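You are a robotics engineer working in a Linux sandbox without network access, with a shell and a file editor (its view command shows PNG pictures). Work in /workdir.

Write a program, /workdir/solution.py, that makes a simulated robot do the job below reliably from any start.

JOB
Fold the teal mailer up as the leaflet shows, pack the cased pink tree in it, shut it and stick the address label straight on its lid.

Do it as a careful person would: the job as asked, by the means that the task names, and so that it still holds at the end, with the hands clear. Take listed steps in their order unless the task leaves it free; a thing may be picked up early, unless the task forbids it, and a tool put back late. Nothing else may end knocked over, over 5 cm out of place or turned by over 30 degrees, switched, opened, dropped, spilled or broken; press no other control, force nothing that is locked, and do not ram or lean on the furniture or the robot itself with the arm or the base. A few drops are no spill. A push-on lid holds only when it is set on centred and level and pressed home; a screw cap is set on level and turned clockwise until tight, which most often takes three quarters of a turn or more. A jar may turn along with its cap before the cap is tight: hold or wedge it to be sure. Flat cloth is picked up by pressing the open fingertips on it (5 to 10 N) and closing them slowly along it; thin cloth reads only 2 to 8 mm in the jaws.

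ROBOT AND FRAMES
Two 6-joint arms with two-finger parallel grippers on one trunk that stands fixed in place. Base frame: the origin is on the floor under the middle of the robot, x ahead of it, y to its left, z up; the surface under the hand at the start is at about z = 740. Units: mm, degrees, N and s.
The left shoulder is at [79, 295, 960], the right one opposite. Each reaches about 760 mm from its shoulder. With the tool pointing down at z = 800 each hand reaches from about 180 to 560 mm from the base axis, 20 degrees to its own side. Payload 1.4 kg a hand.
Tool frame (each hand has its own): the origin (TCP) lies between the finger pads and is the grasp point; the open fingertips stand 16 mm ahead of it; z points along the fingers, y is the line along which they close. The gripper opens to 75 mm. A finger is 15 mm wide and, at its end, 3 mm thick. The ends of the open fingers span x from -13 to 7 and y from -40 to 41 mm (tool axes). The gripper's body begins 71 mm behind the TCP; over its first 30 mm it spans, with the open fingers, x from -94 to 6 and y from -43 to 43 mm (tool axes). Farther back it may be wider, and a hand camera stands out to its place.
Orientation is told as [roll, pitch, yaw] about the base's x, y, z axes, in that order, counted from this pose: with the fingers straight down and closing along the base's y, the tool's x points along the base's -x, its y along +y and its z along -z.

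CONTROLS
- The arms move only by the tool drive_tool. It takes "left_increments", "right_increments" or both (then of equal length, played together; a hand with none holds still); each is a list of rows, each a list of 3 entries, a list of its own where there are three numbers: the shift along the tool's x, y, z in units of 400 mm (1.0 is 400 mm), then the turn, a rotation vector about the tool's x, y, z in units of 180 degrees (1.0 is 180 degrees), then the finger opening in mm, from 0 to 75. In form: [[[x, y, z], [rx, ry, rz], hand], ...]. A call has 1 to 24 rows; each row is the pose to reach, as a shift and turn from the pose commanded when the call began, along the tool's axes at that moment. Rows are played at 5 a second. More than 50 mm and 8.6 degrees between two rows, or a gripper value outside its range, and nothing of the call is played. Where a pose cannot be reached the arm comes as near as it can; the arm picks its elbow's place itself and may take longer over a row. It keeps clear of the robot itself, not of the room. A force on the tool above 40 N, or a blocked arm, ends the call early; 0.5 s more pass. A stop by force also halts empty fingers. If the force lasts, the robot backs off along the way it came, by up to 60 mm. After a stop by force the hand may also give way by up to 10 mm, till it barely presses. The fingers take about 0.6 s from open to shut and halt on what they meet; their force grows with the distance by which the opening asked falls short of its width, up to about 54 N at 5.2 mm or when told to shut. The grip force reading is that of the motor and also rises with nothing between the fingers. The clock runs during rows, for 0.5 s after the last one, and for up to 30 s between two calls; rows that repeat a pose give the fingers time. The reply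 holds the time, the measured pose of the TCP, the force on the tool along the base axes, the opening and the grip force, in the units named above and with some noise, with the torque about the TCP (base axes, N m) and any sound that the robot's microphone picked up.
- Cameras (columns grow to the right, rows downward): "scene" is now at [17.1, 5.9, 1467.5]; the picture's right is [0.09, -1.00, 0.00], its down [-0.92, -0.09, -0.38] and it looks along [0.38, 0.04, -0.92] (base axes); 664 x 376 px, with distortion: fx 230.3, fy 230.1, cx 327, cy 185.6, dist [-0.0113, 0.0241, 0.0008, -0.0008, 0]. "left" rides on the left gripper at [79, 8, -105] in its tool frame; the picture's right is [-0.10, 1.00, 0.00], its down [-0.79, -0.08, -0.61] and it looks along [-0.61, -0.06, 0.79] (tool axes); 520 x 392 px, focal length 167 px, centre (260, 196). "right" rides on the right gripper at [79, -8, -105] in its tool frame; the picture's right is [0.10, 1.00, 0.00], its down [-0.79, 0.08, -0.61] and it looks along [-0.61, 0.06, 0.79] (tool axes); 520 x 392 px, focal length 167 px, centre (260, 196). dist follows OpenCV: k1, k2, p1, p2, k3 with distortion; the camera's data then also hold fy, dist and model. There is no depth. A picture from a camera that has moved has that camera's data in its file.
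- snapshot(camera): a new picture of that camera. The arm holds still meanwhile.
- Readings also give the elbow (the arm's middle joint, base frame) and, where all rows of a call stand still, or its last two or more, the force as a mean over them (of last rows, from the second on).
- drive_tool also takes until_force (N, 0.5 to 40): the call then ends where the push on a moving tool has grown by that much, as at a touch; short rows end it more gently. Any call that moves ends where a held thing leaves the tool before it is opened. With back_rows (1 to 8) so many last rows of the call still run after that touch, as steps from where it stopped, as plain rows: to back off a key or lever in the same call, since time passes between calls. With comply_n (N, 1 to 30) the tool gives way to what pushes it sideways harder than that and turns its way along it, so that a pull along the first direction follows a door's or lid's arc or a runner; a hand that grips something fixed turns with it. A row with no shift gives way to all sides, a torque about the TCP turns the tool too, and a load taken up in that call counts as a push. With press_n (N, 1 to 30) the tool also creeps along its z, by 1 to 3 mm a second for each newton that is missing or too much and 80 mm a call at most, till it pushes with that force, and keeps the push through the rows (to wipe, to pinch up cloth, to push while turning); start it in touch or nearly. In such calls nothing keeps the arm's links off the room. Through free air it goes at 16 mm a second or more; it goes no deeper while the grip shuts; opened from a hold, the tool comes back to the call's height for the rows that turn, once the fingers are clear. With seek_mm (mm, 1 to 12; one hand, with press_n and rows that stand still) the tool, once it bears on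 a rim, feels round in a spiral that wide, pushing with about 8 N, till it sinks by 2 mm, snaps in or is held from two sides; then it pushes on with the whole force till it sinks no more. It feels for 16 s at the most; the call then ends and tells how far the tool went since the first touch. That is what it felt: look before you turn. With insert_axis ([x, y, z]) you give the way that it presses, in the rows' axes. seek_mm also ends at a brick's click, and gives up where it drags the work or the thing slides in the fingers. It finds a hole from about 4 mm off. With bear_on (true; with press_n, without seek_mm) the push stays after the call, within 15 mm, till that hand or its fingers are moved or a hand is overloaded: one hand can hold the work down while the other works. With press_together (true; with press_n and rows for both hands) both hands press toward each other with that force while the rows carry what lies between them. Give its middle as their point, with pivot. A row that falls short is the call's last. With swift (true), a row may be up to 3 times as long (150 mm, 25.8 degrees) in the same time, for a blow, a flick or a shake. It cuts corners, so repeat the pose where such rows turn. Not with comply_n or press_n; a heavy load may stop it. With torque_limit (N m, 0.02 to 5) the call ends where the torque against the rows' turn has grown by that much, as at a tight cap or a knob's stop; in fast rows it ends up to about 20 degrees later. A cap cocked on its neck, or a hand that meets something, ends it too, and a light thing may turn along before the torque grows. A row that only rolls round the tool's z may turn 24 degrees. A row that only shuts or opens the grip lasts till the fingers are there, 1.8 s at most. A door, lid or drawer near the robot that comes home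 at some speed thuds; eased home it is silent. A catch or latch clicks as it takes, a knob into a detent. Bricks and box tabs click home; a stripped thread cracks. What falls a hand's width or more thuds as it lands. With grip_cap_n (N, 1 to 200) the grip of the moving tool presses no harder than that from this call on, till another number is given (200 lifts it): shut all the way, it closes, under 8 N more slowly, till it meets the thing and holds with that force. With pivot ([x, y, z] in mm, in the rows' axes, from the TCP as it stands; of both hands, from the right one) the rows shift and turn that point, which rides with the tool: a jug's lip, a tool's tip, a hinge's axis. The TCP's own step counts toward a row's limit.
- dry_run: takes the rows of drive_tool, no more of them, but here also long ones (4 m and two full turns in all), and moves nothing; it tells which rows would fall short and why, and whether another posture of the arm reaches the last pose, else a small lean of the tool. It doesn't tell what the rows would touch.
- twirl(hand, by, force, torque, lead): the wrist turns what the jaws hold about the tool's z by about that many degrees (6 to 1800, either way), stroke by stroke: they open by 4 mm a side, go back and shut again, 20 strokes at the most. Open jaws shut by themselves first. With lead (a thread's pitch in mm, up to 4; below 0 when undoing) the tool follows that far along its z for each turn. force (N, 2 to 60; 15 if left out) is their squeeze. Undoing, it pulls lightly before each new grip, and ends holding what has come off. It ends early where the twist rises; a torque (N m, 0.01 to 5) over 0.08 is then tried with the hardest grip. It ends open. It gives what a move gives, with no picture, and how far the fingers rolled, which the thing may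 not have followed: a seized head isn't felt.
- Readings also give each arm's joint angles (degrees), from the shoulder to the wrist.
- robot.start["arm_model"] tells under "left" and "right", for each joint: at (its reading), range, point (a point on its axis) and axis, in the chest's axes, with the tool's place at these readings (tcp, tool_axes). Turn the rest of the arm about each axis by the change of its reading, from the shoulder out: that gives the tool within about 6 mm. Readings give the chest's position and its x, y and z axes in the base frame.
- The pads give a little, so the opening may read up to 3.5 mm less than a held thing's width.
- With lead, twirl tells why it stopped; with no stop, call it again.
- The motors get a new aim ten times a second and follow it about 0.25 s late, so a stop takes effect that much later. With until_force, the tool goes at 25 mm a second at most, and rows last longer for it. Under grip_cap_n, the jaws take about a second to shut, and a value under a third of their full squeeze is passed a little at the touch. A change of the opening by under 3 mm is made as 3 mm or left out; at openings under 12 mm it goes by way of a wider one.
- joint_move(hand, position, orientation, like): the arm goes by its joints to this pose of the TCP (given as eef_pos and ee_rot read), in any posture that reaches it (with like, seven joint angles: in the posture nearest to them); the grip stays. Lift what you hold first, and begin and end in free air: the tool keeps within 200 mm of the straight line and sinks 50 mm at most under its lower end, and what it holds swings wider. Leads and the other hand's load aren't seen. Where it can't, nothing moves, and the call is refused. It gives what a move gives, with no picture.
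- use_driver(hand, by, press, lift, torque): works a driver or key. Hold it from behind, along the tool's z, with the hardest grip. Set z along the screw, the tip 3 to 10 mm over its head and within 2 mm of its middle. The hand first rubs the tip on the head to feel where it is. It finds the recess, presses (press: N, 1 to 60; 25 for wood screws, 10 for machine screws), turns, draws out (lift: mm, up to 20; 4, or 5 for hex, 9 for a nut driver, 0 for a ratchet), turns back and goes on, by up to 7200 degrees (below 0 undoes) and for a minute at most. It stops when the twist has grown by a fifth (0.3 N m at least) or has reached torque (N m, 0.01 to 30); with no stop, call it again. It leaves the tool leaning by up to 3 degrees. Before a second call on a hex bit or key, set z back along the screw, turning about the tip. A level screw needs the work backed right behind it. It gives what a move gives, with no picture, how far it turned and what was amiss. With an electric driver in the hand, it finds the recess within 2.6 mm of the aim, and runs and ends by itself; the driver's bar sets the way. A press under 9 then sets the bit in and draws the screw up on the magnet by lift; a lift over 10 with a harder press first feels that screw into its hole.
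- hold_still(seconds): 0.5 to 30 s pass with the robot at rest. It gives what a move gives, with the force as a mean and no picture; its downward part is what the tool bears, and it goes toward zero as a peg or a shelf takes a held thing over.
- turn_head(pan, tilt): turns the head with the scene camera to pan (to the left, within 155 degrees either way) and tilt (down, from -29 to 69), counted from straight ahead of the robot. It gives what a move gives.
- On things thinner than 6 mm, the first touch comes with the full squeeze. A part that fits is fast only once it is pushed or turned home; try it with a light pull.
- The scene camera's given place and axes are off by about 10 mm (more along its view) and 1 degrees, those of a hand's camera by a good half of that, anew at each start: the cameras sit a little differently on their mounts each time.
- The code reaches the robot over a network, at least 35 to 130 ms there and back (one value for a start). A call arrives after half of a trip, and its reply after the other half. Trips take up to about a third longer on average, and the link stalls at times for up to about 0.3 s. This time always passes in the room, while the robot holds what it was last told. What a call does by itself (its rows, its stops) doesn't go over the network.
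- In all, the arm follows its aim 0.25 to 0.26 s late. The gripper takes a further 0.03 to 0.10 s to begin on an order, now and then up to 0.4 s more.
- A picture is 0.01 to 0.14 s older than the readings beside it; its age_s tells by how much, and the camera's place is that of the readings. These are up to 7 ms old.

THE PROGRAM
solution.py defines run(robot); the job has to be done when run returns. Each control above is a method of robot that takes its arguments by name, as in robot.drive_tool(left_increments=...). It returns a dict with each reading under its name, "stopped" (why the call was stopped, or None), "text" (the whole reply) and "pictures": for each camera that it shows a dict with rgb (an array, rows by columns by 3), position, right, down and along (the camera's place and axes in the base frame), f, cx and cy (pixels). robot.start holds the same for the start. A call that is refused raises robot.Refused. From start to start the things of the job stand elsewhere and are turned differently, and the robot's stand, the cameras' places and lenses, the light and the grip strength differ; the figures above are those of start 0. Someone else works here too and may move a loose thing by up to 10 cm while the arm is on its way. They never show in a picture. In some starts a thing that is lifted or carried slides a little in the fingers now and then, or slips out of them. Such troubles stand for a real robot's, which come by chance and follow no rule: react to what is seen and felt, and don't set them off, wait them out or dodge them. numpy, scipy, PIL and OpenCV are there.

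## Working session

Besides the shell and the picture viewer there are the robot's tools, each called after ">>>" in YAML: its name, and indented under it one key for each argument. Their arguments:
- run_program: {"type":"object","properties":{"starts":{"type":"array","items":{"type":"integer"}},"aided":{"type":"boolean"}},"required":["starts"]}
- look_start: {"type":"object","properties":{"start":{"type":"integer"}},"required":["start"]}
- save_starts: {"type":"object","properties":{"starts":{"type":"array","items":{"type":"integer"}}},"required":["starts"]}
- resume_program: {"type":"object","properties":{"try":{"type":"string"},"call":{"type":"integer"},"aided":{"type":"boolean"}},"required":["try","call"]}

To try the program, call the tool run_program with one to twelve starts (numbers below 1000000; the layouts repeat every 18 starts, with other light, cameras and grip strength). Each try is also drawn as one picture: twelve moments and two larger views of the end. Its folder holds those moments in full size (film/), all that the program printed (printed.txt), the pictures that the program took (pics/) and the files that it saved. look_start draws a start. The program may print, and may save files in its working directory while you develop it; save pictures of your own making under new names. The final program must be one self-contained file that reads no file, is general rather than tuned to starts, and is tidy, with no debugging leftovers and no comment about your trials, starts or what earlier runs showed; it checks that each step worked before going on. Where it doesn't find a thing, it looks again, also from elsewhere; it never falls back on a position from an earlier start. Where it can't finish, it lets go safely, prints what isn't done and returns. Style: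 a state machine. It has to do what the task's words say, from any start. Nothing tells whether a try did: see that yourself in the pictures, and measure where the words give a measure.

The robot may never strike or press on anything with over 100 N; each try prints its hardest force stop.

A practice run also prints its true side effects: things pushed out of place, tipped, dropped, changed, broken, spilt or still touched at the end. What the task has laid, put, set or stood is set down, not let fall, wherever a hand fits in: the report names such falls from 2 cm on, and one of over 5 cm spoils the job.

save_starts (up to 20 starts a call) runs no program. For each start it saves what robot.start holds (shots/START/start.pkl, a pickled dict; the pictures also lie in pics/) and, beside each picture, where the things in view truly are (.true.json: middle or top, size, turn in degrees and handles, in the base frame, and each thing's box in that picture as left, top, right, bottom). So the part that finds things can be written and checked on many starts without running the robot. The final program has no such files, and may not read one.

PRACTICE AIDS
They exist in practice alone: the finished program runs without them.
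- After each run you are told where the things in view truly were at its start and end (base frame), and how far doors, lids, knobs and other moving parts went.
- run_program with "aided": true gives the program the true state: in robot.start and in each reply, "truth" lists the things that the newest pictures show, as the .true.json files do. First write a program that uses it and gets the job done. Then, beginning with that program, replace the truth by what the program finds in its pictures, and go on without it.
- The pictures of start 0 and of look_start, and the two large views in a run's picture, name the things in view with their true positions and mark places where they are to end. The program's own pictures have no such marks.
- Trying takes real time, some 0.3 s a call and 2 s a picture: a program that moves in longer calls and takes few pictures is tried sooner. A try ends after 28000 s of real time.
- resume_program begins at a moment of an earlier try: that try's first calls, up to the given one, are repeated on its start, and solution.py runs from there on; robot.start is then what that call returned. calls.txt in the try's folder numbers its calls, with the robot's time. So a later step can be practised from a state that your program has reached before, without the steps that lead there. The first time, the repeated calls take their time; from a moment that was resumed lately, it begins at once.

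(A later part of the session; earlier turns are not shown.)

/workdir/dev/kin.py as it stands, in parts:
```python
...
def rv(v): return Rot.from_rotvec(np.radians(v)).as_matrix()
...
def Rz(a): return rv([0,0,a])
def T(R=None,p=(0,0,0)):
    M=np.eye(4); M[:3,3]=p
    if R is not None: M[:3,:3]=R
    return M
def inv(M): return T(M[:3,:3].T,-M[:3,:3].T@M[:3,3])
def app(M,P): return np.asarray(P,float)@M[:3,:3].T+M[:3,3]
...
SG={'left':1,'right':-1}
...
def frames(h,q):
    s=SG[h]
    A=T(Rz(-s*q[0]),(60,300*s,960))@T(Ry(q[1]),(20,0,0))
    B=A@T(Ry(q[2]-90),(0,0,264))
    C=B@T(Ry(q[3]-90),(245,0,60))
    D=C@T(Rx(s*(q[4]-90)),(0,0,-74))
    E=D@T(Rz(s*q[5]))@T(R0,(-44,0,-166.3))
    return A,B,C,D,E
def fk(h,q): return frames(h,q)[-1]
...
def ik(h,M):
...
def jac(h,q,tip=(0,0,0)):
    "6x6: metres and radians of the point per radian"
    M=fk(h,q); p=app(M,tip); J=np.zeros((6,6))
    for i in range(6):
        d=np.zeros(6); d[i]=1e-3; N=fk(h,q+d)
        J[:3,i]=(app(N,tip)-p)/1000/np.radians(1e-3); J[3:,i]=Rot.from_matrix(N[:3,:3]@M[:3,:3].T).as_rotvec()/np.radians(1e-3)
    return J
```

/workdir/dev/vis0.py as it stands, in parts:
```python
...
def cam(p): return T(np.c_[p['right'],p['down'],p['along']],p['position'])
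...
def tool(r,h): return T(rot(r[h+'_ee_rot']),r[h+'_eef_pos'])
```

```bash
cd /workdir/dev; cat > t8.py <<'E'
from see import *
from vis0 import shots,tool
import pickle
np.set_printoptions(precision=1,suppress=True,linewidth=200)
out=pickle.load(open('../w/cal.pkl','rb'))
def se(d): return T(rv(d[3:6]),d[:3])
def grav(h,q):
    def U(q):
        A,B,C,D,E=frames(h,q); return 9.81e-3*(1.2*app(A,(0,0,140))[2]+1.0*app(B,(130,0,50))[2]+.45*app(C,(20,0,-50))[2]+.4*app(D,(0,0,-30))[2]+.55*app(E,(-35,0,-75))[2])
    return np.array([(U(q+d*.01)-U(q))/np.radians(.01) for d in np.eye(6)])
mt=np.array([[4.37,2.3,-8.07,-0.01,0.77,0.17],[1.95,1.19,13.48,-0.04,0.59,-0.44],[1.49,1.06,-1.52,0.17,0.03,-0.03],[2.66,-0.37,-2.2,-0.98,0.32,-0.59]])
keys=[(run,h) for run in ('024_start8','024_start10') for h in SG]
for j,(run,h) in enumerate(keys):
    O=[o for o in out if o[0]==run and o[2]==h][-18:]
    for i in range(0,18,6):
        e=[];t=[]
        for _,n,c,p,r,W,f in O[i:i+3]:
            M=tool(r,h); Mt=W@f['C']@inv(inv(M)@cam(p)@se(mt[j])); e.append(np.r_[Rot.from_matrix(Mt[:3,:3]@M[:3,:3].T).as_rotvec(degrees=True),app(Mt,(0,0,16))-app(M,(0,0,16))])
            t.append(np.array(r.get(h+'_mean force',r[h+'_ft_force'])))
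        print(j,'e0',e[0],'d6',e[1]-e[0],'d20',e[2]-e[0],'F',t[1],t[2])
E
python3 t8.py; grep -n -B2 -A1 -i "stop" ../runs/024_start8/calls.txt | head; python3 - <<'E'
import pickle
from lib0 import *
for run in ('024_start8','024_start10'):
  for n,k,r,c in pickle.load(open(f'../runs/{run}/log.pkl','rb')):
    if r.get('stopped'): print(r['right_joint angles'],r['right_eef_pos'],r['right_ft_force'])
E
```

```text
0 e0 [-1.8  1.   2.6 -3.1 -0.1 -2.2] d6 [-0.  -0.1  0.1  0.9  0.2  1.3] d20 [ 0.1 -0.6  0.1  2.6  0.4  2.7] F [-2.   0.9  9.3] [-1.6 -0.3 23.4]
0 e0 [-1.5 -0.2  3.  -1.8  1.5 -8.9] d6 [ 0.2  0.  -0.1 -0.1  0.2  2. ] d20 [ 0.4 -0.5 -0.4  1.6  0.6  3.7] F [-2.1  1.6  8.6] [-0.9 -2.8 20.4]
0 e0 [-1.2  1.1  2.3 -3.2  0.3  0.4] d6 [-0.1 -0.1  0.2  1.2  0.   1. ] d20 [-0.4 -0.3  0.4  3.1 -0.   3. ] F [-1.3  1.6 11. ] [-2.9  2.8 24.9]
1 e0 [ 0.1 -0.1 -0.8 -0.4 -1.1 -1.6] d6 [-0.1 -0.4 -0.1  0.8  0.3  1.9] d20 [-0.1 -1.  -0.3  2.8  0.2  4.9] F [-3.9 -1.8 10.4] [-6.3 -0.3 24.8]
1 e0 [-0.9 -0.1 -1.7 -0.3 -1.4 -1.8] d6 [ 0.2 -0.1 -0.2  1.  -0.4  1.4] d20 [ 0.6 -0.3 -0.4  2.8 -0.5  4. ] F [-1.6 -1.2  8.8] [-1.6 -1.5 22.9]
1 e0 [-0.4 -0.3 -1.  -1.1 -1.2 -2.6] d6 [-0.1 -0.3 -0.   1.  -0.7  1.3] d20 [-0.1 -0.8 -0.1  3.  -0.3  3.6] F [-4.5 -2.2 11.6] [-6.1 -0.7 25.4]
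2 e0 [ 0.6 -2.5 -1.9  0.4 -8.8  1.5] d6 [ 0.1 -0.1 -0.1  0.9  1.   1. ] d20 [-0.  -0.6 -0.1  2.2  0.2  4.2] F [ 0.3 -3.7  7.3] [-3.  -0.8 19.5]
2 e0 [ 1.1 -2.4 -1.  -0.2 -7.1  3.8] d6 [-0.   0.2 -0.2  1.2  0.1  1.1] d20 [-0.  -0.4 -0.2  2.5 -0.6  3.8] F [-1.7  1.9  7.2] [-1.  -1.7 18.8]
2 e0 [ 0.3 -3.1 -1.1 -0.3 -1.7 -1.9] d6 [-0.3  0.1 -0.1 -0.2 -0.7  1.4] d20 [-0.9  0.1  0.1  1.  -2.   4.1] F [-2.1  2.4  8.7] [-1.8  4.2 24.3]
3 e0 [ 0.3 -0.9 -1.7  2.  -1.4 -2.5] d6 [ 0.2  0.2 -0.   1.4 -1.4  2. ] d20 [ 0.6  0.1 -0.2  2.4 -0.2  4. ] F [-1.6 -1.4  7. ] [-0.2 -2.1 20.9]
3 e0 [-0.4 -1.1 -1.4  1.5  1.   0.2] d6 [ 0.2 -0.  -0.1  0.8 -0.3  0.6] d20 [ 0.6 -0.1 -0.1  1.8  1.3  3.1] F [-1.7 -1.4  7.2] [-0.  -1.7 20.5]
3 e0 [ 0.3 -0.6 -0.8 -1.2  3.8  1.8] d6 [ 0.  -0.  -0.1  0.6  0.5  0.8] d20 [ 0.6 -0.3 -0.1  2.5  1.4  2.8] F [-1.7 -1.7 11.2] [-3.8 -4.  27.6]
[52.9, 36.8, 0.0, 110.8, 23.3, 101.2, -31.1] [320.6, -46.1, 761.4] [0.8, 0.2, 1.0]
[30.2, 40.5, 0.0, 104.5, 33.9, 81.3, 46.6] [338.9, -72.2, 760.5] [1.8, 2.0, 1.0]
```

```bash
cd /workdir/dev; cat > t9.py <<'E'
from see import *
from vis0 import shots,tool
from scipy.optimize import least_squares
import pickle
np.set_printoptions(precision=2,suppress=True,linewidth=200)
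out=pickle.load(open('../w/cal.pkl','rb'))
def se(d): return T(rv(d[3:6]),d[:3])
def grav(h,q):
    def U(q):
        A,B,C,D,E=frames(h,q); return 9.81e-3*(1.2*app(A,(0,0,140))[2]+1.0*app(B,(130,0,50))[2]+.45*app(C,(20,0,-50))[2]+.4*app(D,(0,0,-30))[2]+.55*app(E,(-35,0,-75))[2])
    return np.array([(U(q+d*.01)-U(q))/np.radians(.01) for d in np.eye(6)])
mt=np.array([[4.37,2.3,-8.07,-0.01,0.77,0.17],[1.95,1.19,13.48,-0.04,0.59,-0.44],[1.49,1.06,-1.52,0.17,0.03,-0.03],[2.66,-0.37,-2.2,-0.98,0.32,-0.59]])
keys=[(run,h) for run in ('024_start8','024_start10') for h in SG]; D=[]
for j,(run,h) in enumerate(keys):
    O=[o for o in out if o[0]==run and o[2]==h]
    for i,(_,n,c,p,r,W,f) in list(enumerate(O))[3:]:
        if f['frac']<.7: continue
        M=tool(r,h); q=ik(h,M); k=i-(len(O)-18); F=np.array(r.get(h+'_mean force',r[h+'_ft_force']))*(k>=0 and k%3>0)
        tq=np.array(r[h+'_wrist_torque'])*(k>=0 and k%3>0); J=jac(h,q)
        D.append((j,h,q,inv(M)@cam(p)@se(mt[j]),W,f,np.linalg.cholesky(np.linalg.inv(f['S'][:6,:6]/4+np.diag([.3]*3+[.07]*3)**2)).T,app(inv(W)@M,(0,0,-60))+f['x'][:3],grav(h,q),-J.T@np.r_[F,tq],j*7+(0 if k<0 else 1+k//3)))
def res(x,raw=0):
    o=[]; A=x[:72].reshape(4,18); fl=x[72:78]; bl=x[78:84]; E=x[84:168].reshape(-1,3); gs=x[168:174]
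    for j,h,q,Mn,W,f,Lc,piv,g,l,ep in D:
        t=g*(1+gs)+l; dq=A[j,:6]-fl*t-bl*np.tanh(t/.15); b=A[j,12:18]
        C=inv(W@T(Rz(E[ep,2]),(*E[ep,:2],0)))@T(None,(60,300*SG[h],960))@se(b)@T(None,(-60,-300*SG[h],-960))@fk(h,q+dq)@Mn@se(A[j,6:12]); G=f['C']@inv(C)
        e=np.r_[app(G,piv)-piv,Rot.from_matrix(G[:3,:3]).as_rotvec(degrees=True)]; o.append(e if raw else Lc@e)
    return np.array(o) if raw else np.r_[np.concatenate(o),(A/np.array([2]*6+[.7,.7,.7,.3,.3,.2]+[2,2,2,.5,.5,.3])).ravel(),fl/.5,bl/1,(E/[.6,.6,.3]).ravel(),gs/.3]
from scipy.sparse import lil_matrix
Sp=lil_matrix((len(res(np.zeros(174))),174))
for i,d in enumerate(D):
    for c in list(range(18*d[0],18*d[0]+18))+list(range(72,84))+list(range(84+3*d[-1],87+3*d[-1]))+list(range(168,174)): Sp[6*i:6*i+6,c]=1
for i in range(174): Sp[6*len(D)+i,i]=1
s=least_squares(res,np.zeros(174),loss='soft_l1',jac_sparsity=Sp,max_nfev=25); x=s.x; r=res(x,1)
print(s.cost,len(D),'med',np.median(abs(r),0)*1.48,'rms',r.std(0)); print(x[:72].reshape(4,18)); print('flex',x[72:78],'lash',x[78:84],'gs',x[168:])
E
python3 t9.py
```

```text
698.5242012863534 131 med [0.58 0.75 0.58 0.15 0.13 0.1 ] rms [0.85 1.15 0.81 0.23 0.16 0.15]
[[-0.61  0.11  0.04 -0.84 -1.58  2.49  0.13  1.6  -0.45  0.09 -0.39 -0.17 -2.25  0.99 -0.99  0.41 -0.94  0.01]
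 [ 0.24 -0.08  0.25  0.01  0.2   1.39 -0.63  2.09 -0.51 -0.16  0.02  0.14  1.28  0.2  -3.64 -0.3  -0.97  0.01]
 [ 0.64  0.82 -0.45 -1.75  1.46 -1.46  0.71  0.42 -1.07 -0.1   0.14 -0.05 -5.25 -3.04  0.02 -0.12 -1.22 -0.01]
 [ 0.2  -0.36 -0.17 -1.08  0.01  1.38 -0.67  2.29  0.33  0.02  0.01  0.15 -4.55 -0.49 -3.3  -0.21 -0.56  0.  ]]
flex [-0.07  0.04  0.03  0.12  0.35  0.01] lash [ 0.11  0.08 -0.05  0.09  0.03  0.11] gs [0.   0.04 0.56 0.35 0.05 0.07]
```

```bash
cd /workdir/dev; cat > t10.py <<'E'
from lib0 import *
np.set_printoptions(precision=2,suppress=True,linewidth=200)
def grav(h,q): return jac(h,q,(-35,0,-100))[:3].T@np.array([0,0,12.])
for run in ('024_start8','024_start10'):
  L=pickle.load(open(f'../runs/{run}/log.pkl','rb'))
  for h in SG:
    E=[];S=[];G=[];prev=None
    for i,(n,k,r,c) in enumerate(L):
        if 'time_s' not in r: continue
        q=np.delete(r[h+'_joint angles'],2)
        if n=='hold_still' and L[i-1][0]=='joint_move' and L[i-1][1]['hand']==h:
            E.append(ik(h,c[h])-q); S.append(np.sign(q-p2)); G.append(grav(h,q))
        if n=='joint_move': p2=prev
        prev=q
    E,S,G=map(np.array,(E,S,G)); o=[]
    for j in range(6):
        A=np.c_[S[:,j],G[:,j]] ; x=np.linalg.lstsq(A,E[:,j],rcond=None)[0]; o.append([*x,(E[:,j]-A@x).std(),E[:,j].mean(),E[:,j].std()])
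    print(run,h); print(np.array(o).T)
E
python3 t10.py
```

```text
024_start8 left
[[-3.87e-02  2.46e-01  2.45e-01  3.11e-02  1.64e-01  1.70e-01]
 [ 1.39e+09 -3.10e-03  8.52e-03  1.55e-01  4.59e-02 -3.67e-01]
 [ 1.78e-01  1.40e-01  2.09e-01  1.91e-01  1.71e-01  1.05e-01]
 [-4.67e-02  1.37e-02  6.42e-03  6.06e-02 -7.04e-02 -5.22e-02]
 [ 1.87e-01  2.84e-01  3.20e-01  2.21e-01  2.39e-01  1.94e-01]]
024_start8 right
[[       0.          0.27        0.17        0.14        0.1         0.12]
 [50290656.7         0.          0.02       -0.31        0.69       -0.59]
 [       0.09        0.17        0.23        0.2         0.14        0.11]
 [      -0.         -0.05       -0.06        0.1        -0.01        0.03]
 [       0.09        0.32        0.29        0.26        0.28        0.16]]
024_start10 left
[[ 4.39e-03  3.35e-01  2.05e-01  1.43e-01  7.22e-02  1.33e-01]
 [ 5.58e+08  1.03e-02 -1.15e-02  2.32e-02  9.18e-02 -6.11e-02]
 [ 2.13e-01  1.50e-01  2.12e-01  2.17e-01  1.32e-01  1.30e-01]
 [-2.92e-02 -4.96e-02  4.48e-02 -1.10e-02 -5.35e-02  7.51e-02]
 [ 2.13e-01  3.63e-01  2.95e-01  2.63e-01  1.59e-01  1.85e-01]]
024_start10 right
[[ 2.84e-02  3.06e-01  1.34e-01 -1.16e-02  1.67e-01  3.71e-02]
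 [-1.35e+08  2.24e-03 -2.41e-03 -3.78e-02 -7.77e-02 -6.17e-01]
 [ 1.25e-01  9.04e-02  1.62e-01  1.40e-01  1.01e-01  1.22e-01]
 [ 4.08e-02  8.10e-02 -1.31e-02  6.22e-03  2.29e-02  2.79e-02]
 [ 1.29e-01  3.05e-01  2.09e-01  1.43e-01  1.87e-01  1.30e-01]]
```

```bash
cd /workdir; ls; ls dev; ls runs | tail -30; cat dev/kin.py; cat dev/lib0.py
```

```text
dev
pics
runs
shots
solution.py
start0
w
__pycache__
exp_calib.py
kin.py
lib0.py
model.py
mont.py
see.py
show.sh
t1.py
t10.py
t2.py
t3.py
t4.py
t5.py
t6.py
t7.py
t8.py
t9.py
top.py
vis0.py
002_start14
003_start8
004_start8
005_start8
006_start8
007_start8
008_start8
009_start8
010_start8
011_start8
012_start8
013_start8
014_start8
015_start8
016_start6
017_start6
018_start6
019_start6
020_start6
021_start8
022_start10
022_start8
023_start8
024_start10
024_start8
import numpy as np
from scipy.spatial.transform import Rotation as Rot
R0=np.diag([-1.,1,-1])
def rot(rpy): return Rot.from_euler('xyz',rpy,degrees=True).as_matrix()@R0
def rpy(R): return Rot.from_matrix(R@R0).as_euler('xyz',degrees=True)
def rv(v): return Rot.from_rotvec(np.radians(v)).as_matrix()
def Rx(a): return rv([a,0,0])
def Ry(a): return rv([0,a,0])
def Rz(a): return rv([0,0,a])
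def T(R=None,p=(0,0,0)):
    M=np.eye(4); M[:3,3]=p
    if R is not None: M[:3,:3]=R
    return M
def inv(M): return T(M[:3,:3].T,-M[:3,:3].T@M[:3,3])
def app(M,P): return np.asarray(P,float)@M[:3,:3].T+M[:3,3]
def unit(v): v=np.asarray(v,float); return v/np.linalg.norm(v)
SG={'left':1,'right':-1}
LO=np.array([-148,-88,2,-88,2,-118.]);HI=np.array([173,118,175,88,178,118.])
def frames(h,q):
    s=SG[h]
    A=T(Rz(-s*q[0]),(60,300*s,960))@T(Ry(q[1]),(20,0,0))
    B=A@T(Ry(q[2]-90),(0,0,264))
    C=B@T(Ry(q[3]-90),(245,0,60))
    D=C@T(Rx(s*(q[4]-90)),(0,0,-74))
    E=D@T(Rz(s*q[5]))@T(R0,(-44,0,-166.3))
    return A,B,C,D,E
def fk(h,q): return frames(h,q)[-1]
L2=np.hypot(245,60);A2=np.degrees(np.arctan2(60,245))
def ik(h,M):
    s=SG[h]
    W=app(M,(-44,0,-166.3))-(60,300*s,960)
    a=np.degrees(np.arctan2(W[1],W[0]))
    Rl=Rz(-a)@M[:3,:3]@R0
    p,r,y=Rot.from_matrix(Rl).as_euler('YXZ',degrees=True)
    c=np.array([np.hypot(W[0],W[1])-20+74*np.sin(np.radians(p)),W[2]+74*np.cos(np.radians(p))])
    d=np.linalg.norm(c)
    k=(264**2+d*d-L2**2)/(2*264*d)
    if abs(k)>1: return None
    q2=np.degrees(np.arctan2(c[0],c[1])-np.arccos(k))
    e=c-264*np.array([np.sin(np.radians(q2)),np.cos(np.radians(q2))])
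    f=A2-np.degrees(np.arctan2(e[1],e[0]))
    return np.array([-s*a,q2,f-q2+90,p-f+90,90+s*r,s*y])
def margin(h,M):
    q=ik(h,M)
    return -99 if q is None else min((q-LO).min(),(HI-q).min())
if __name__=='__main__':
    import pickle
    for i in range(4):
        d=pickle.load(open(f'../shots/{i}/start.pkl','rb'))
        for h in SG:
            q=np.delete(d[h+'_joint angles'],2); M=fk(h,q)
            print(M[:3,3].round(1),d[h+'_eef_pos'],rpy(M[:3,:3]).round(1),d[h+'_ee_rot'],(ik(h,M)-q).round(3))
def jac(h,q,tip=(0,0,0)):
    "6x6: metres and radians of the point per radian"
    M=fk(h,q); p=app(M,tip); J=np.zeros((6,6))
    for i in range(6):
        d=np.zeros(6); d[i]=1e-3; N=fk(h,q+d)
        J[:3,i]=(app(N,tip)-p)/1000/np.radians(1e-3); J[3:,i]=Rot.from_matrix(N[:3,:3]@M[:3,:3].T).as_rotvec()/np.radians(1e-3)
    return J
import numpy as np, pickle, cv2
from kin import *
np.set_printoptions(precision=1,suppress=True,linewidth=200)
class Bot:
    def __init__(s,robot):
        s.r=robot; s.last=robot.start; s.n=0; s.log=[]
        s.cmd={h:s.meas(h) for h in SG}; s.gap={h:min(75,max(0,s.last[h+'_finger_gap'])) for h in SG}
    def meas(s,h): return T(rot(s.last[h+'_ee_rot']),s.last[h+'_eef_pos'])
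    def q(s,h): return np.delete(s.last[h+'_joint angles'],2)
    def F(s,h): return np.array(s.last.get(h+'_mean force',s.last[h+'_ft_force']))
    def call(s,name,**k):
        r=getattr(s.r,name)(**k); s.n+=1
        if 'time_s' in r: s.last=r
        s.log.append((name,k,{a:b for a,b in r.items()}, {h:s.cmd[h].copy() for h in SG}))
        return r
    def save(s): pickle.dump(s.log,open('log.pkl','wb'))
    def jm(s,h,M):
        q=ik(h,M)
        r=s.call('joint_move',hand=h,position=M[:3,3].tolist(),orientation=rpy(M[:3,:3]).tolist(),like=np.insert(q,2,0).tolist()); s.cmd[h]=M.copy(); return r
    def snap(s,c):
        r=s.call('snapshot',camera=c); return r['pictures'][c]
    def rows(s,paths,gaps=None,**k):
        args={}
        for h,P in paths.items():
            g=(gaps or {}).get(h,s.gap[h]); g=np.broadcast_to(g,len(P))
            I=inv(s.cmd[h]); rows=[]
            for M,gg in zip(P,g):
                D=I@M
                rows.append([(D[:3,3]/400).tolist(),(Rot.from_matrix(D[:3,:3]).as_rotvec()/np.pi).tolist(),float(gg)])
            args[h+'_increments']=rows; s.gap[h]=float(g[-1])
        r=s.call('drive_tool',**args,**k)
        for h,P in paths.items(): s.cmd[h]=P[-1].copy()
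        if r['stopped']: print('STOPPED',r['stopped'])
        for l in r['text'].split('\n'):
            if 'reach' in l or 'sound' in l or 'hear' in l: print('   !!',l)
            if 'out of reach' in l: s.save(); raise RuntimeError('short')
        return r
    def go(s,gaps=None,step=30,turn=7,hold=0,opts={},**tg):
        n=1
        for h,M in tg.items():
            D=inv(s.cmd[h])@M
            n=max(n,int(np.ceil(np.linalg.norm(D[:3,3])/step)),int(np.ceil(np.degrees(Rot.from_matrix(D[:3,:3]).magnitude())/turn)))
        P={h:[lerp(s.cmd[h],M,(i+1)/n) for i in range(n)]+[M]*hold for h,M in tg.items()}
        for i in range(0,n+hold,24): r=s.rows({h:p[i:i+24] for h,p in P.items()},gaps,**opts)
        return r
    def show(s,h,tag=''):
        M=s.meas(h); print(s.n,tag,h,'pos',M[:3,3],'err',M[:3,3]-s.cmd[h][:3,3],'rot',np.array(s.last[h+'_ee_rot']),'F',s.F(h),'gap',s.last[h+'_finger_gap'],s.last[h+'_grasp_force'])
    def truth(s,r=None): return {t['name'].replace('teal mailer ',''):t for t in (r or s.log[-1][2]).get('truth',[])}
def lerp(A,B,t):
    w=Rot.from_matrix(A[:3,:3].T@B[:3,:3]).as_rotvec()
    return T(A[:3,:3]@Rot.from_rotvec(w*t).as_matrix(),A[:3,3]*(1-t)+B[:3,3]*t)
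def P(p,e): return T(rot(e),p)
TIP=np.array([0,0,16.])
def TP(W,p,e,tip=TIP): return W@T(rot(e),p)@T(None,-np.asarray(tip,float))
def Wtruth(tr):
    m=[t for t in tr if t['name']=='teal mailer'][0]
    return T(Rz(m['yaw']+90),(m['centre'][0],m['centre'][1],740))
def angles(r):
    return {t['name'][12:].replace('right','R').replace('left','L'):t['now'] for t in r.get('truth',[]) if 'now' in t and abs(t['now'])>0.4}
def mail(r):
    return [(t['centre'],t['yaw'],t['tilt']) for t in r.get('truth',[]) if t['name']=='teal mailer']
def tipw(b,W,h,tip=TIP): return app(inv(W)@b.meas(h),tip)
KP=np.array([75,70,80,22,17,12.])
def push(h,M,f,tip=TIP):
    "command that makes the tool at M exert f (base axes, N) at tip"
    q=ik(h,M); return fk(h,q+np.degrees(jac(h,q,tip)[:3].T@np.asarray(f,float)/KP))
def HP(W,p,yaw,pitch,roll=0,tip=TIP): return W@T(Rz(yaw)@Rx(roll)@Ry(pitch)@R0,p)@T(None,-np.asarray(tip,float))
def resync(b,run,call):
    "restore the commanded poses after a resume"
    L=pickle.load(open(f'/workdir/runs/{run}/log.pkl','rb'))[:call]
    b.log=L; b.n=call
    for name,k,r,c in L:
        if 'time_s' in r: b.last=r
    name,k,r,c=L[-1]; b.cmd={h:c[h].copy() for h in SG}
    for name,k,r,c in L:
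        for h in SG:
            if h+'_increments' in k: b.gap[h]=k[h+'_increments'][-1][2]
    name,k,r,c=L[-1]
    for h in SG:
        if h+'_increments' in k:
            x=k[h+'_increments'][-1]; b.cmd[h]=c[h]@T(Rot.from_rotvec(np.array(x[1])*np.pi).as_matrix(),np.array(x[0])*400)
        if name=='joint_move' and k['hand']==h: b.cmd[h]=T(rot(k['orientation']),k['position'])
def servo(b,h,M,n=1,gain=1.,lim=np.array([4,5,4,8,8,8.]),**k):
    "go to M, carrying over the lag of the joints"
    for i in range(n):
        dq=np.clip((ik(h,b.cmd[h])-b.q(h))*gain,-lim,lim)
        r=b.go(**{h:fk(h,ik(h,M)+dq)},**{'hold':1,**k})
    return r
```

```bash
cd /workdir; cat dev/model.py; cat dev/see.py; cat dev/vis0.py
```

```text
"""Mailer frame: X towards the lid, Y left, Z up, origin on the table under the base's middle."""
import numpy as np, cv2
from scipy.spatial import ConvexHull
from kin import *
TH=2.6
def mirror(p): return [(x,-y) for x,y in p]
def sym(p): return p+mirror(p)[::-1]
def arc(cx,cy,r,a0,a1,n): return [(cx+r*np.cos(a),cy+r*np.sin(a)) for a in np.radians(np.linspace(a0,a1,n))]
def panels():
    D={}
    D['base']=(None,None,None,sym([(-59,88),(59,88)]))
    D['front']=('base',(-59,0),(0,1),sym(arc(-116.6,0,11,15,90,4)+[(-116.6,84.7),(-59,84.7)]))
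    D['back']=('base',(59,0),(0,-1),sym([(59,84.7),(117,84.7)]))
    D['lid']=('back',(117,0),(0,-1),sym([(117,76.5),(231.5,76.5)]))
    D['tuck']=('lid',(231.5,0),(0,-1),sym([(231.5,71)]+arc(265.5,54,17,90,0,5)))
    ear=[(61.9,84.7),(61.9,134),(65.5,138.1),(98,138.1),(107.8,123),(111.8,112),(114.5,84.7)]
    for s,n in ((1,'L'),(-1,'R')):
        f=lambda p:[(x,s*y) for x,y in p]
        D['fear'+n]=('front',(0,84.7*s),(s,0),f([(-x,y) for x,y in ear]))
        D['bear'+n]=('back',(0,84.7*s),(s,0),f(ear))
        D['outer'+n]=('base',(0,88.2*s),(s,0),f([(-59.2,88),(-59.2,145.5),(59.2,145.5),(59.2,88)]))
        D['top'+n]=('outer'+n,(0,146.1*s),(s,0),f([(-55.3,145.5),(-55.3,152.5),(55.3,152.5),(55.3,145.5)]))
        D['inner'+n]=('top'+n,(0,153*s),(s,0),f([(-55.3,152.5),(-52.5,208.5),(52.5,208.5),(55.3,152.5)]))
        D['wing'+n]=('lid',(0,76.5*s),(s,0),f([(119,76.5),(121.7,87.5),(126.3,95),(131.5,100.8),(168,124.9),(207.6,124.7),(224.6,76.5)]))
    return D
PAN=panels()
def place(ang,hz=TH/2,PAN=PAN):
    out={}
    for n,(par,pv,ax,poly) in PAN.items():
        if par is None: out[n]=np.eye(4); continue
        c=np.array([*pv,hz]); R=rv(np.array([*ax,0.])*ang.get(n,0))
        out[n]=out[par]@T(R,c-R@c)
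    return out
def prism(poly,z0,z1): return np.array([(x,y,z) for z in (z0,z1) for x,y in poly],float)
def box(x,y,z): return np.array([(a,b,c) for a in x for b in y for c in z],float)
def cyl(p,q,r,n=10):
    p,q=np.array(p,float),np.array(q,float); a=unit(q-p); u=unit(np.cross(a,[.3,.5,.81])); v=np.cross(a,u)
    return np.array([c+r*(np.cos(t)*u+np.sin(t)*v) for c in (p,q) for t in np.arange(n)*2*np.pi/n])
class Part:
    def __init__(s,V,step=5):
        s.V=V; h=ConvexHull(V); s.E=np.unique(h.equations.round(5),axis=0); s.tri=h.simplices; s.nrm=h.equations[:,:3]
        pts=[V]
        for t in h.simplices:
            a,b,c=V[t]; n=int(max(np.linalg.norm(a-b),np.linalg.norm(b-c),np.linalg.norm(a-c))/step)+1
            pts.append(np.array([a+(b-a)*i/n+(c-a)*j/n for i in range(n+1) for j in range(n+1-i)]))
        P=np.vstack(pts); _,k=np.unique(np.round(P/(step*.7)),axis=0,return_index=True); s.P=np.vstack([V,P[k]])
        s.c=V.mean(0); s.r=np.linalg.norm(V-s.c,axis=1).max()
    def sdf(s,X): return (X@s.E[:,:3].T+s.E[:,3]).max(1)
def finger(s):
    sec=[(16,-5,2.6),(-10,-29,7),(-33,-50,18),(-50,-94,24),(-60,-94,24)]
    return [Part(np.array([(x,s*y,z) for z,x0,t in sec[i:i+k] for x in (6,x0) for y in (0,t)],float),3 if i==0 else 5) for i,k in ((0,2),(1,2),(2,3))]
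FING={1:finger(1),-1:finger(-1)}
BODY={'body':Part(box((-94,6),(-44,44),(-80,-60))),'crank':Part(box((-94,-70),(-18,18),(-101,-80))),'motor':Part(cyl((-44,0,-80),(-44,0,-195),30),8)}
CAMP={h:{'stalk':Part(box((-15,80),(8*s-8,8*s+5) if s>0 else (8*s-5,8*s+8),(-119,-108))),'cam':Part(box((70,102),(8*s-15,8*s+15),(-130,-98)))} for h,s in SG.items()}
WRIST={'j6':Part(cyl((35,0,-74),(92,0,-74),31),8),'j5':Part(box((-30,40),(-35,35),(-45,30)),10)}
FORE=Part(cyl((0,0,55),(215,0,60),36),14); UPPER=Part(cyl((0,0,0),(0,0,264),42),14)
def hand(h,M,gap,arm=True):
    out=[(f'f{"+" if s>0 else "-"}{i}',p,M@T(None,(0,s*gap/2,0))) for s in (1,-1) for i,p in enumerate(FING[s])]
    out+=[(n,p,M) for n,p in {**BODY,**CAMP[h]}.items()]
    q=ik(h,M) if arm else None
    if q is not None:
        A,B,C,D,E=frames(h,q); out+=[(n,p,C) for n,p in WRIST.items()]+[('fore',FORE,B),('upper',UPPER,A)]
    return out
MP={n:Part(prism(v[3],0,TH),4) for n,v in PAN.items()}
def mailer(W,ang): return [(n,MP[n],W@M) for n,M in place(ang).items()]
def dist(A,B,lim=25,skip=lambda a,b:False):
    out=[]
    for na,pa,Ma in A:
        for nb,pb,Mb in B:
            if skip(na,nb) or np.linalg.norm(app(Ma,pa.c)-app(Mb,pb.c))>pa.r+pb.r+lim: continue
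            D=inv(Mb)@Ma
            d=min(pb.sdf(app(D,pa.P)).min(),pa.sdf(app(inv(D),pb.P)).min())
            if d<lim: out.append((round(float(d),1),na,nb))
    return sorted(out)
def low(A): return min((round(float(app(M,p.V)[:,2].min()-740),1),n) for n,p,M in A)
def look(eye,at,f=900,size=(600,500)):
    a=unit(np.array(at,float)-eye); r=unit(np.cross(a,[0,0,1.])) if abs(a[2])<.999 else np.array([0,-1.,0])
    return dict(position=np.array(eye,float),right=r,down=np.cross(a,r),along=a,f=f,cx=size[0]/2,cy=size[1]/2,size=size)
def render(groups,p):
    C=inv(T(np.c_[p['right'],p['down'],p['along']],p['position'])); w,h=p['size']
    im=np.full((h,w,3),225,np.uint8); zb=np.zeros((h,w))
    for parts,col in groups:
        for n,pt,M in parts:
            D=C@M; V=app(D,pt.V)
            if V[:,2].min()<5: continue
            U=V[:,:2]/V[:,2:]*p['f']+[p['cx'],p['cy']]
            for t,nr in zip(pt.tri,pt.nrm@D[:3,:3].T):
                d=nr@V[t[0]]
                if d>=0: continue
                x0,y0=np.clip(U[t].min(0).astype(int),0,[w,h]);x1,y1=np.clip(U[t].max(0).astype(int)+2,0,[w,h])
                if x1<=x0 or y1<=y0: continue
                m=np.zeros((y1-y0,x1-x0),np.uint8); cv2.fillConvexPoly(m,((U[t]-[x0,y0])*16).astype(np.int32),1,8,4)
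                X,Y=np.meshgrid((np.arange(x0,x1)-p['cx'])/p['f'],(np.arange(y0,y1)-p['cy'])/p['f'])
                iz=np.clip((nr[0]*X+nr[1]*Y+nr[2])/d,1/V[t,2].max(),1/V[t,2].min())
                k=(m>0)&(iz>zb[y0:y1,x0:x1]); zb[y0:y1,x0:x1][k]=iz[k]
                im[y0:y1,x0:x1][k]=np.array(col)*(.55+.45*abs(nr@unit([.4,-.6,-.7])))
    return im
def views(W,ang,hands,eyes=((-600,0,500),(0,-750,150),(0,0,900)),f=1100,size=(520,440)):
    G=[(mailer(W,ang),(170,190,40))]+[(hand(h,M,g),(120,120,200) if h=='left' else (200,130,110)) for h,(M,g) in hands.items()]
    return np.hstack([render(G,look(app(W,e),app(W,(20,0,70)),f,size)) for e in eyes])
def report(W,ang,hands,lim=6):
    H={h:hand(h,M,g) for h,(M,g) in hands.items()}; m=mailer(W,ang); s=''
    for h in H: s+=f' {h[0]}: lim {margin(h,hands[h][0]):.0f} low {low(H[h])} {dist(H[h],m,lim)[:3]}'
    if len(H)==2: s+=f' hh {dist(H["left"],H["right"],25)[:2]}'
    return s
PLATE=[('plate',Part(box((-80,165),(-410,410),(785,852)),12),np.eye(4))]+[('j1',Part(cyl((60,y,852),(60,y,1000),45),12),np.eye(4)) for y in (300,-300)]
def selfd(h,M,g=0): 
    d=dist([p for p in hand(h,M,g) if p[0]!='upper'],PLATE,80); return d[0] if d else (80,)
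HOLES={'base':[[(a*18,b*77.5),(a*43,b*77.5),(a*43,b*82.5),(a*18,b*82.5)] for a in (1,-1) for b in (1,-1)]}
import numpy as np, cv2
from kin import *
from vis0 import proj, cam, rect, grid
import model as md
TH=md.TH
NAMES=list(md.PAN); IDX={n:i for i,n in enumerate(NAMES)}
ANC=np.zeros((len(NAMES),len(NAMES)),bool)
for n in NAMES:
    m=n
    while m!='base': ANC[IDX[n],IDX[m]]=True; m=md.PAN[m][0]
def samples(step=3.):
    P=[];N=[];K=[];E=[]
    for i,n in enumerate(NAMES):
        rings=[(np.array(md.PAN[n][3],float),1)]+[(np.array(s,float),-1) for s in md.HOLES.get(n,[])]
        for r,(V,sg) in enumerate(rings):
            U=np.roll(V,-1,0); sg=sg*np.sign((V[:,0]*U[:,1]-V[:,1]*U[:,0]).sum())
            for j,(a,b) in enumerate(zip(V,U)):
                L=np.linalg.norm(b-a); k=max(1,int((L-2)/step)); t=(b-a)/L
                for s in (np.arange(k)+.5)/k*max(L-2,0)+min(1,L/2): P.append(a+t*s); N.append(sg*np.array([t[1],-t[0]])); K.append(i); E.append(r*100+j)
    z=np.zeros((len(P),1)); return np.hstack([P,z]),np.hstack([N,z]),np.array(K),np.array(E)
EP,EN,EK,EE=samples()
PLANES=[md.MP[n].E for n in NAMES]
def enter(E,o,D,grow=0):
    "where the rays o+t*D enter the convex body E: t (inf for a miss) and the facet"
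    den=D@E[:,:3].T; num=grow-E[:,3]-E[:,:3]@o
    with np.errstate(divide='ignore',invalid='ignore'): t=num/den
    ti=np.where(den<0,t,-np.inf); to=np.where(den>=0,t,np.inf).min(1); k=ti.argmax(1); ti=ti.max(1)
    return np.where((ti<to)&(to>0),ti,np.inf),k
def cast(F,eye,X):
    "first panel on each ray from the eye through X: distance (1 at X), panel, whether it is a face"
    tt=np.full(len(X),np.inf); who=np.full(len(X),-1); face=np.zeros(len(X),bool)
    for i,M in enumerate(F):
        t,k=enter(PLANES[i],app(inv(M),eye),(X-eye)@M[:3,:3]); m=t<tt
        tt[m]=t[m]; who[m]=i; face[m]=abs(PLANES[i][k[m],2])>.9
    return tt,who,face
def chroma(rgb):
    a=rgb.astype(np.float32); g=a.reshape(-1,3); s=g.max(1)-g.min(1); grey=g[(s<.3*g.max(1))&(g.max(1)>70)&(g.max(1)<240)]
    if len(grey)>2000: w=np.median(grey/grey.mean(1,keepdims=True),0); a=a/w
    return np.dstack([(a[...,1]+a[...,2])/2-a[...,0],a.mean(2)]).astype(np.float32)
def frames_of(th): return list(md.place(dict(zip(NAMES,th))).values())
def visible(p,C,th,block):
    "edge samples that ought to show as the rim of a teal face; C is the camera in the mailer's frame"
    F=np.array(frames_of(th)); eye=C[:3,3]
    h=np.array([app(inv(M),eye)[2] for M in F])
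    L=EP.copy(); L[:,2]=np.where(h>TH/2,TH,0)[EK]
    R=F[EK,:3,:3]; X=np.einsum('nij,nj->ni',R,L)+F[EK,:3,3]; N=np.einsum('nij,nj->ni',R,EN)
    d=np.linalg.norm(X-eye,axis=1); u=proj(p,X,C); H,Wd=p['rgb'].shape[:2]
    ok=(app(inv(C),X)[:,2]>20)&(u[:,0]>3)&(u[:,0]<Wd-4)&(u[:,1]>3)&(u[:,1]<H-4)&(abs(h[EK]-TH/2)/d>.12)
    k=np.flatnonzero(ok); X,N,d,u,L=X[k],N[k],d[k],u[k],L[k]
    if not len(k): return k,L
    Tn=np.cross(R[k,:,2],N); t=proj(p,X+Tn*.1,C)-u; n=np.c_[t[:,1],-t[:,0]]/np.linalg.norm(t,axis=1,keepdims=True)
    g=np.abs(((proj(p,X+N*.1,C)-u)*n).sum(1))*10
    a=(2.2/g)[:,None]; b=(1.1/g)[:,None]
    ti,wi,fi=cast(F,eye,X-N*a); to,wo,fo=cast(F,eye,X+N*b)
    ok=(wi==EK[k])&fi&(a[:,0]<14)&(~fo|(EE[k]>=100))&(to>.97)
    for n_,part,M in block:
        ok&=enter(part.E,app(inv(M),eye),(X-eye)@M[:3,:3],4)[0]>1
    return k[ok],L[ok]
def project(p,C,th,k,L,pivot):
    F=np.array(frames_of(th)); K=EK[k]; R=F[K,:3,:3]
    X=np.einsum('nij,nj->ni',R,L)+F[K,:3,3]; N=np.einsum('nij,nj->ni',R,EN[k]); u=proj(p,X,C)
    t=proj(p,X+np.cross(R[:,:,2],N)*.1,C)-u; n=np.c_[t[:,1],-t[:,0]]/np.linalg.norm(t,axis=1,keepdims=True)
    n*=np.sign(((proj(p,X+N*.1,C)-u)*n).sum(1))[:,None]
    G=np.stack([((proj(p,X+e*.01,C)-u)*n).sum(1)*100 for e in np.eye(3)],1)
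    J=np.zeros((len(k),6+len(NAMES))); J[:,:3]=-G; J[:,3:6]=-np.cross(X-pivot,G)*np.pi/180
    for j,nm in enumerate(NAMES[1:],1):
        m=ANC[K,j]; _,pv,ax,_=md.PAN[nm]
        J[m,6+j]=np.cross(X[m]-app(F[j],(*pv,TH/2)),G[m])@(F[j,:3,:3]@(*ax,0.))*np.pi/180
    return u,n,J
def search(im,u,n,R):
    "offset along n to the nearest clear step from teal to something else, within R pixels"
    top=int(np.ceil(R.max()))+4; s=np.arange(-top,top+.1,.5,dtype=np.float32); tn=np.c_[-n[:,1],n[:,0]]
    v=0
    for o in (-1,0,1):
        q=(u[:,None]+n[:,None]*s[None,:,None]+tn[:,None]*o).astype(np.float32)
        v=v+cv2.remap(im,q[...,0],q[...,1],cv2.INTER_LINEAR,borderMode=cv2.BORDER_REPLICATE)/3
    c,y=v[...,0],v[...,1]; g=np.zeros_like(c); g[:,2:-2]=c[:,:-4]+c[:,1:-3]-c[:,3:-1]-c[:,4:]
    ci,yi=np.roll(c,4,1),np.roll(y,4,1); co=np.minimum(np.roll(c,-2,1),np.roll(c,-4,1))
    ok=(g>=np.roll(g,1,1))&(g>np.roll(g,-1,1))&(ci>.4*yi)&(ci>8)&(co<.62*ci)&(g>.3*ci)&(abs(s)<=R[:,None])
    sc=np.where(ok,np.minimum(g/np.maximum(ci,1),1)*np.exp(-.7*(s/R[:,None])**2*2),0); i=sc.argmax(1).clip(1,len(s)-2); a=np.arange(len(u))
    l,m,r=g[a,i-1],g[a,i],g[a,i+1]
    return s[i]+.25*(l-r)/np.minimum(l-2*m+r,-1e-6),sc[a,i]>0
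def nudge(C,d,pivot):
    R=rv(d[3:6]); return T(R,pivot-R@pivot+d[:3])@C
def fit(p,C,th,S0,pivot,block=(),iters=9,im=None):
    "refine the camera's pose in the mailer's frame and the fold angles; S0 is the prior covariance"
    im=chroma(p['rgb']) if im is None else im
    x=np.zeros(len(S0)); I0=np.linalg.inv(S0); S=S0.copy(); th=np.array(th,float)
    for it in range(iters):
        Ci=nudge(C,x,pivot); ti=th+x[6:]; D=Ci@inv(C)
        k,L=visible(p,Ci,ti,[(a,b,D@M if own else M) for a,b,M,own in block])
        if len(k)<10: return None
        u,n,J=project(p,Ci,ti,k,L,pivot+x[:3])
        R=np.clip(2.5*np.sqrt(np.einsum('ni,ij,nj->n',J,S,J)),2,45)
        e,ok=search(im,u,n,R)
        if ok.sum()<10: return None
        Jo,eo,Ro=J[ok],e[ok],R[ok]; dx=np.zeros(len(x))
        for sc in (1,.6,.4,.25,.2,.2):
            c=np.maximum(Ro*sc*.6,.6); w=1/(1+((eo-Jo@dx)/c)**2)**2/(c*c*4)
            A=(Jo.T*w)@Jo; dx=np.linalg.solve(A+I0,(Jo.T*w)@eo-I0@x)
        x+=dx; Sp=np.linalg.inv(A+I0); S=Sp*3+S*.3
    r=e-J@dx; good=ok&(abs(r)<1.2)
    return dict(C=nudge(C,x,pivot),th=th+x[6:],x=x,S=Sp,k=k,u=u,n=n,r=r,ok=ok,good=good,J=J,L=L,frac=good.mean(),rms=r[good].std())
def draw(p,f,z=2):
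    im=cv2.resize(np.ascontiguousarray(p['rgb'][...,::-1]),None,fx=z,fy=z,interpolation=cv2.INTER_CUBIC)
    for u,g in zip(f['u'],f['good']): cv2.circle(im,tuple(int(v) for v in (u+.5)*z),1,(0,255,255) if g else (0,0,255),-1)
    return im
def apexes(p,n):
    "pixels of the n fingertips, dark against a light ground"
    g=cv2.resize(p['rgb'][130:250,160:360].astype(np.float32).max(2),None,fx=4,fy=4,interpolation=cv2.INTER_CUBIC)
    lo,hi=np.percentile(g[-120:],8),np.percentile(g,70)
    m=cv2.morphologyEx((g<(lo+hi)/2).astype(np.uint8),cv2.MORPH_OPEN,np.ones((5,5)))
    if n==1: m=cv2.morphologyEx(m,cv2.MORPH_CLOSE,np.ones((1,25)))
    k,lab,st,_=cv2.connectedComponentsWithStats(m); out=[]
    for i in sorted(np.argsort(-st[1:,4]*(st[1:,1]+st[1:,3]==len(g)))[:n]+1,key=lambda i:st[i,0]):
        y,x=np.nonzero(lab==i); top=y<y.min()+8
        out.append([(x[top].mean()+.5)/4-.5+160,y.min()/4-.5+130])
    return np.array(out)
import numpy as np,cv2,pickle
from kin import *
def cam(p): return T(np.c_[p['right'],p['down'],p['along']],p['position'])
def Kof(p): return np.array([[p['f'],0,p['cx']],[0,p.get('fy',p['f']),p['cy']],[0,0,1.]])
def proj(p,X,C=None):
    C=cam(p) if C is None else C
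    Y=app(inv(C),X); u=Y[...,:2]/np.maximum(Y[...,2:],1e-3)
    if 'dist' in p:
        k1,k2,p1,p2,k3=p['dist']; x,y=u[...,0],u[...,1]; r=x*x+y*y; s=1+k1*r+k2*r*r+k3*r**3
        u=np.stack([x*s+2*p1*x*y+p2*(r+2*x*x),y*s+p1*(r+2*y*y)+2*p2*x*y],-1)
    return u*[p['f'],p.get('fy',p['f'])]+[p['cx'],p['cy']]
def rect(p,M,xr,yr,res,C=None):
    x=np.arange(xr[0],xr[1],res);y=np.arange(yr[1],yr[0],-res)
    X,Y=np.meshgrid(x,y); u=proj(p,app(M,np.stack([X,Y,0*X],-1)),C).astype(np.float32)
    return cv2.remap(np.ascontiguousarray(p['rgb'][...,::-1]),u[...,0],u[...,1],cv2.INTER_CUBIC)
def grid(im,xr,yr,res,step=10):
    im=im.copy()
    for x in range(int(np.ceil(xr[0]/step))*step,xr[1],step):
        c=int(round((x-xr[0])/res)); 
        if c<im.shape[1]: im[::2 if x%(5*step)==0 else 6,c]=(0,0,255)
        if x%(5*step)==0: cv2.putText(im,str(x),(c+2,12),0,.45,(0,255,255),1)
    for y in range(int(np.ceil(yr[0]/step))*step,yr[1],step):
        c=int(round((yr[1]-y)/res))
        if c<im.shape[0]: im[c,::2 if y%(5*step)==0 else 6]=(0,0,255)
        if y%(5*step)==0: cv2.putText(im,str(y),(2,c-2),0,.45,(0,255,255),1)
    return im
def shots(run):
    "list of (call number, camera, picture, last readings, truth)"
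    L=pickle.load(open(f'/workdir/runs/{run}/log.pkl','rb')); out=[]; last=None
    for i,(n,k,r,c) in enumerate(L):
        if 'time_s' in r: last=r
        for cn,p in r.get('pictures',{}).items(): out.append((i+1,cn,p,last,r.get('truth')))
    return out
def tool(r,h): return T(rot(r[h+'_ee_rot']),r[h+'_eef_pos'])
```

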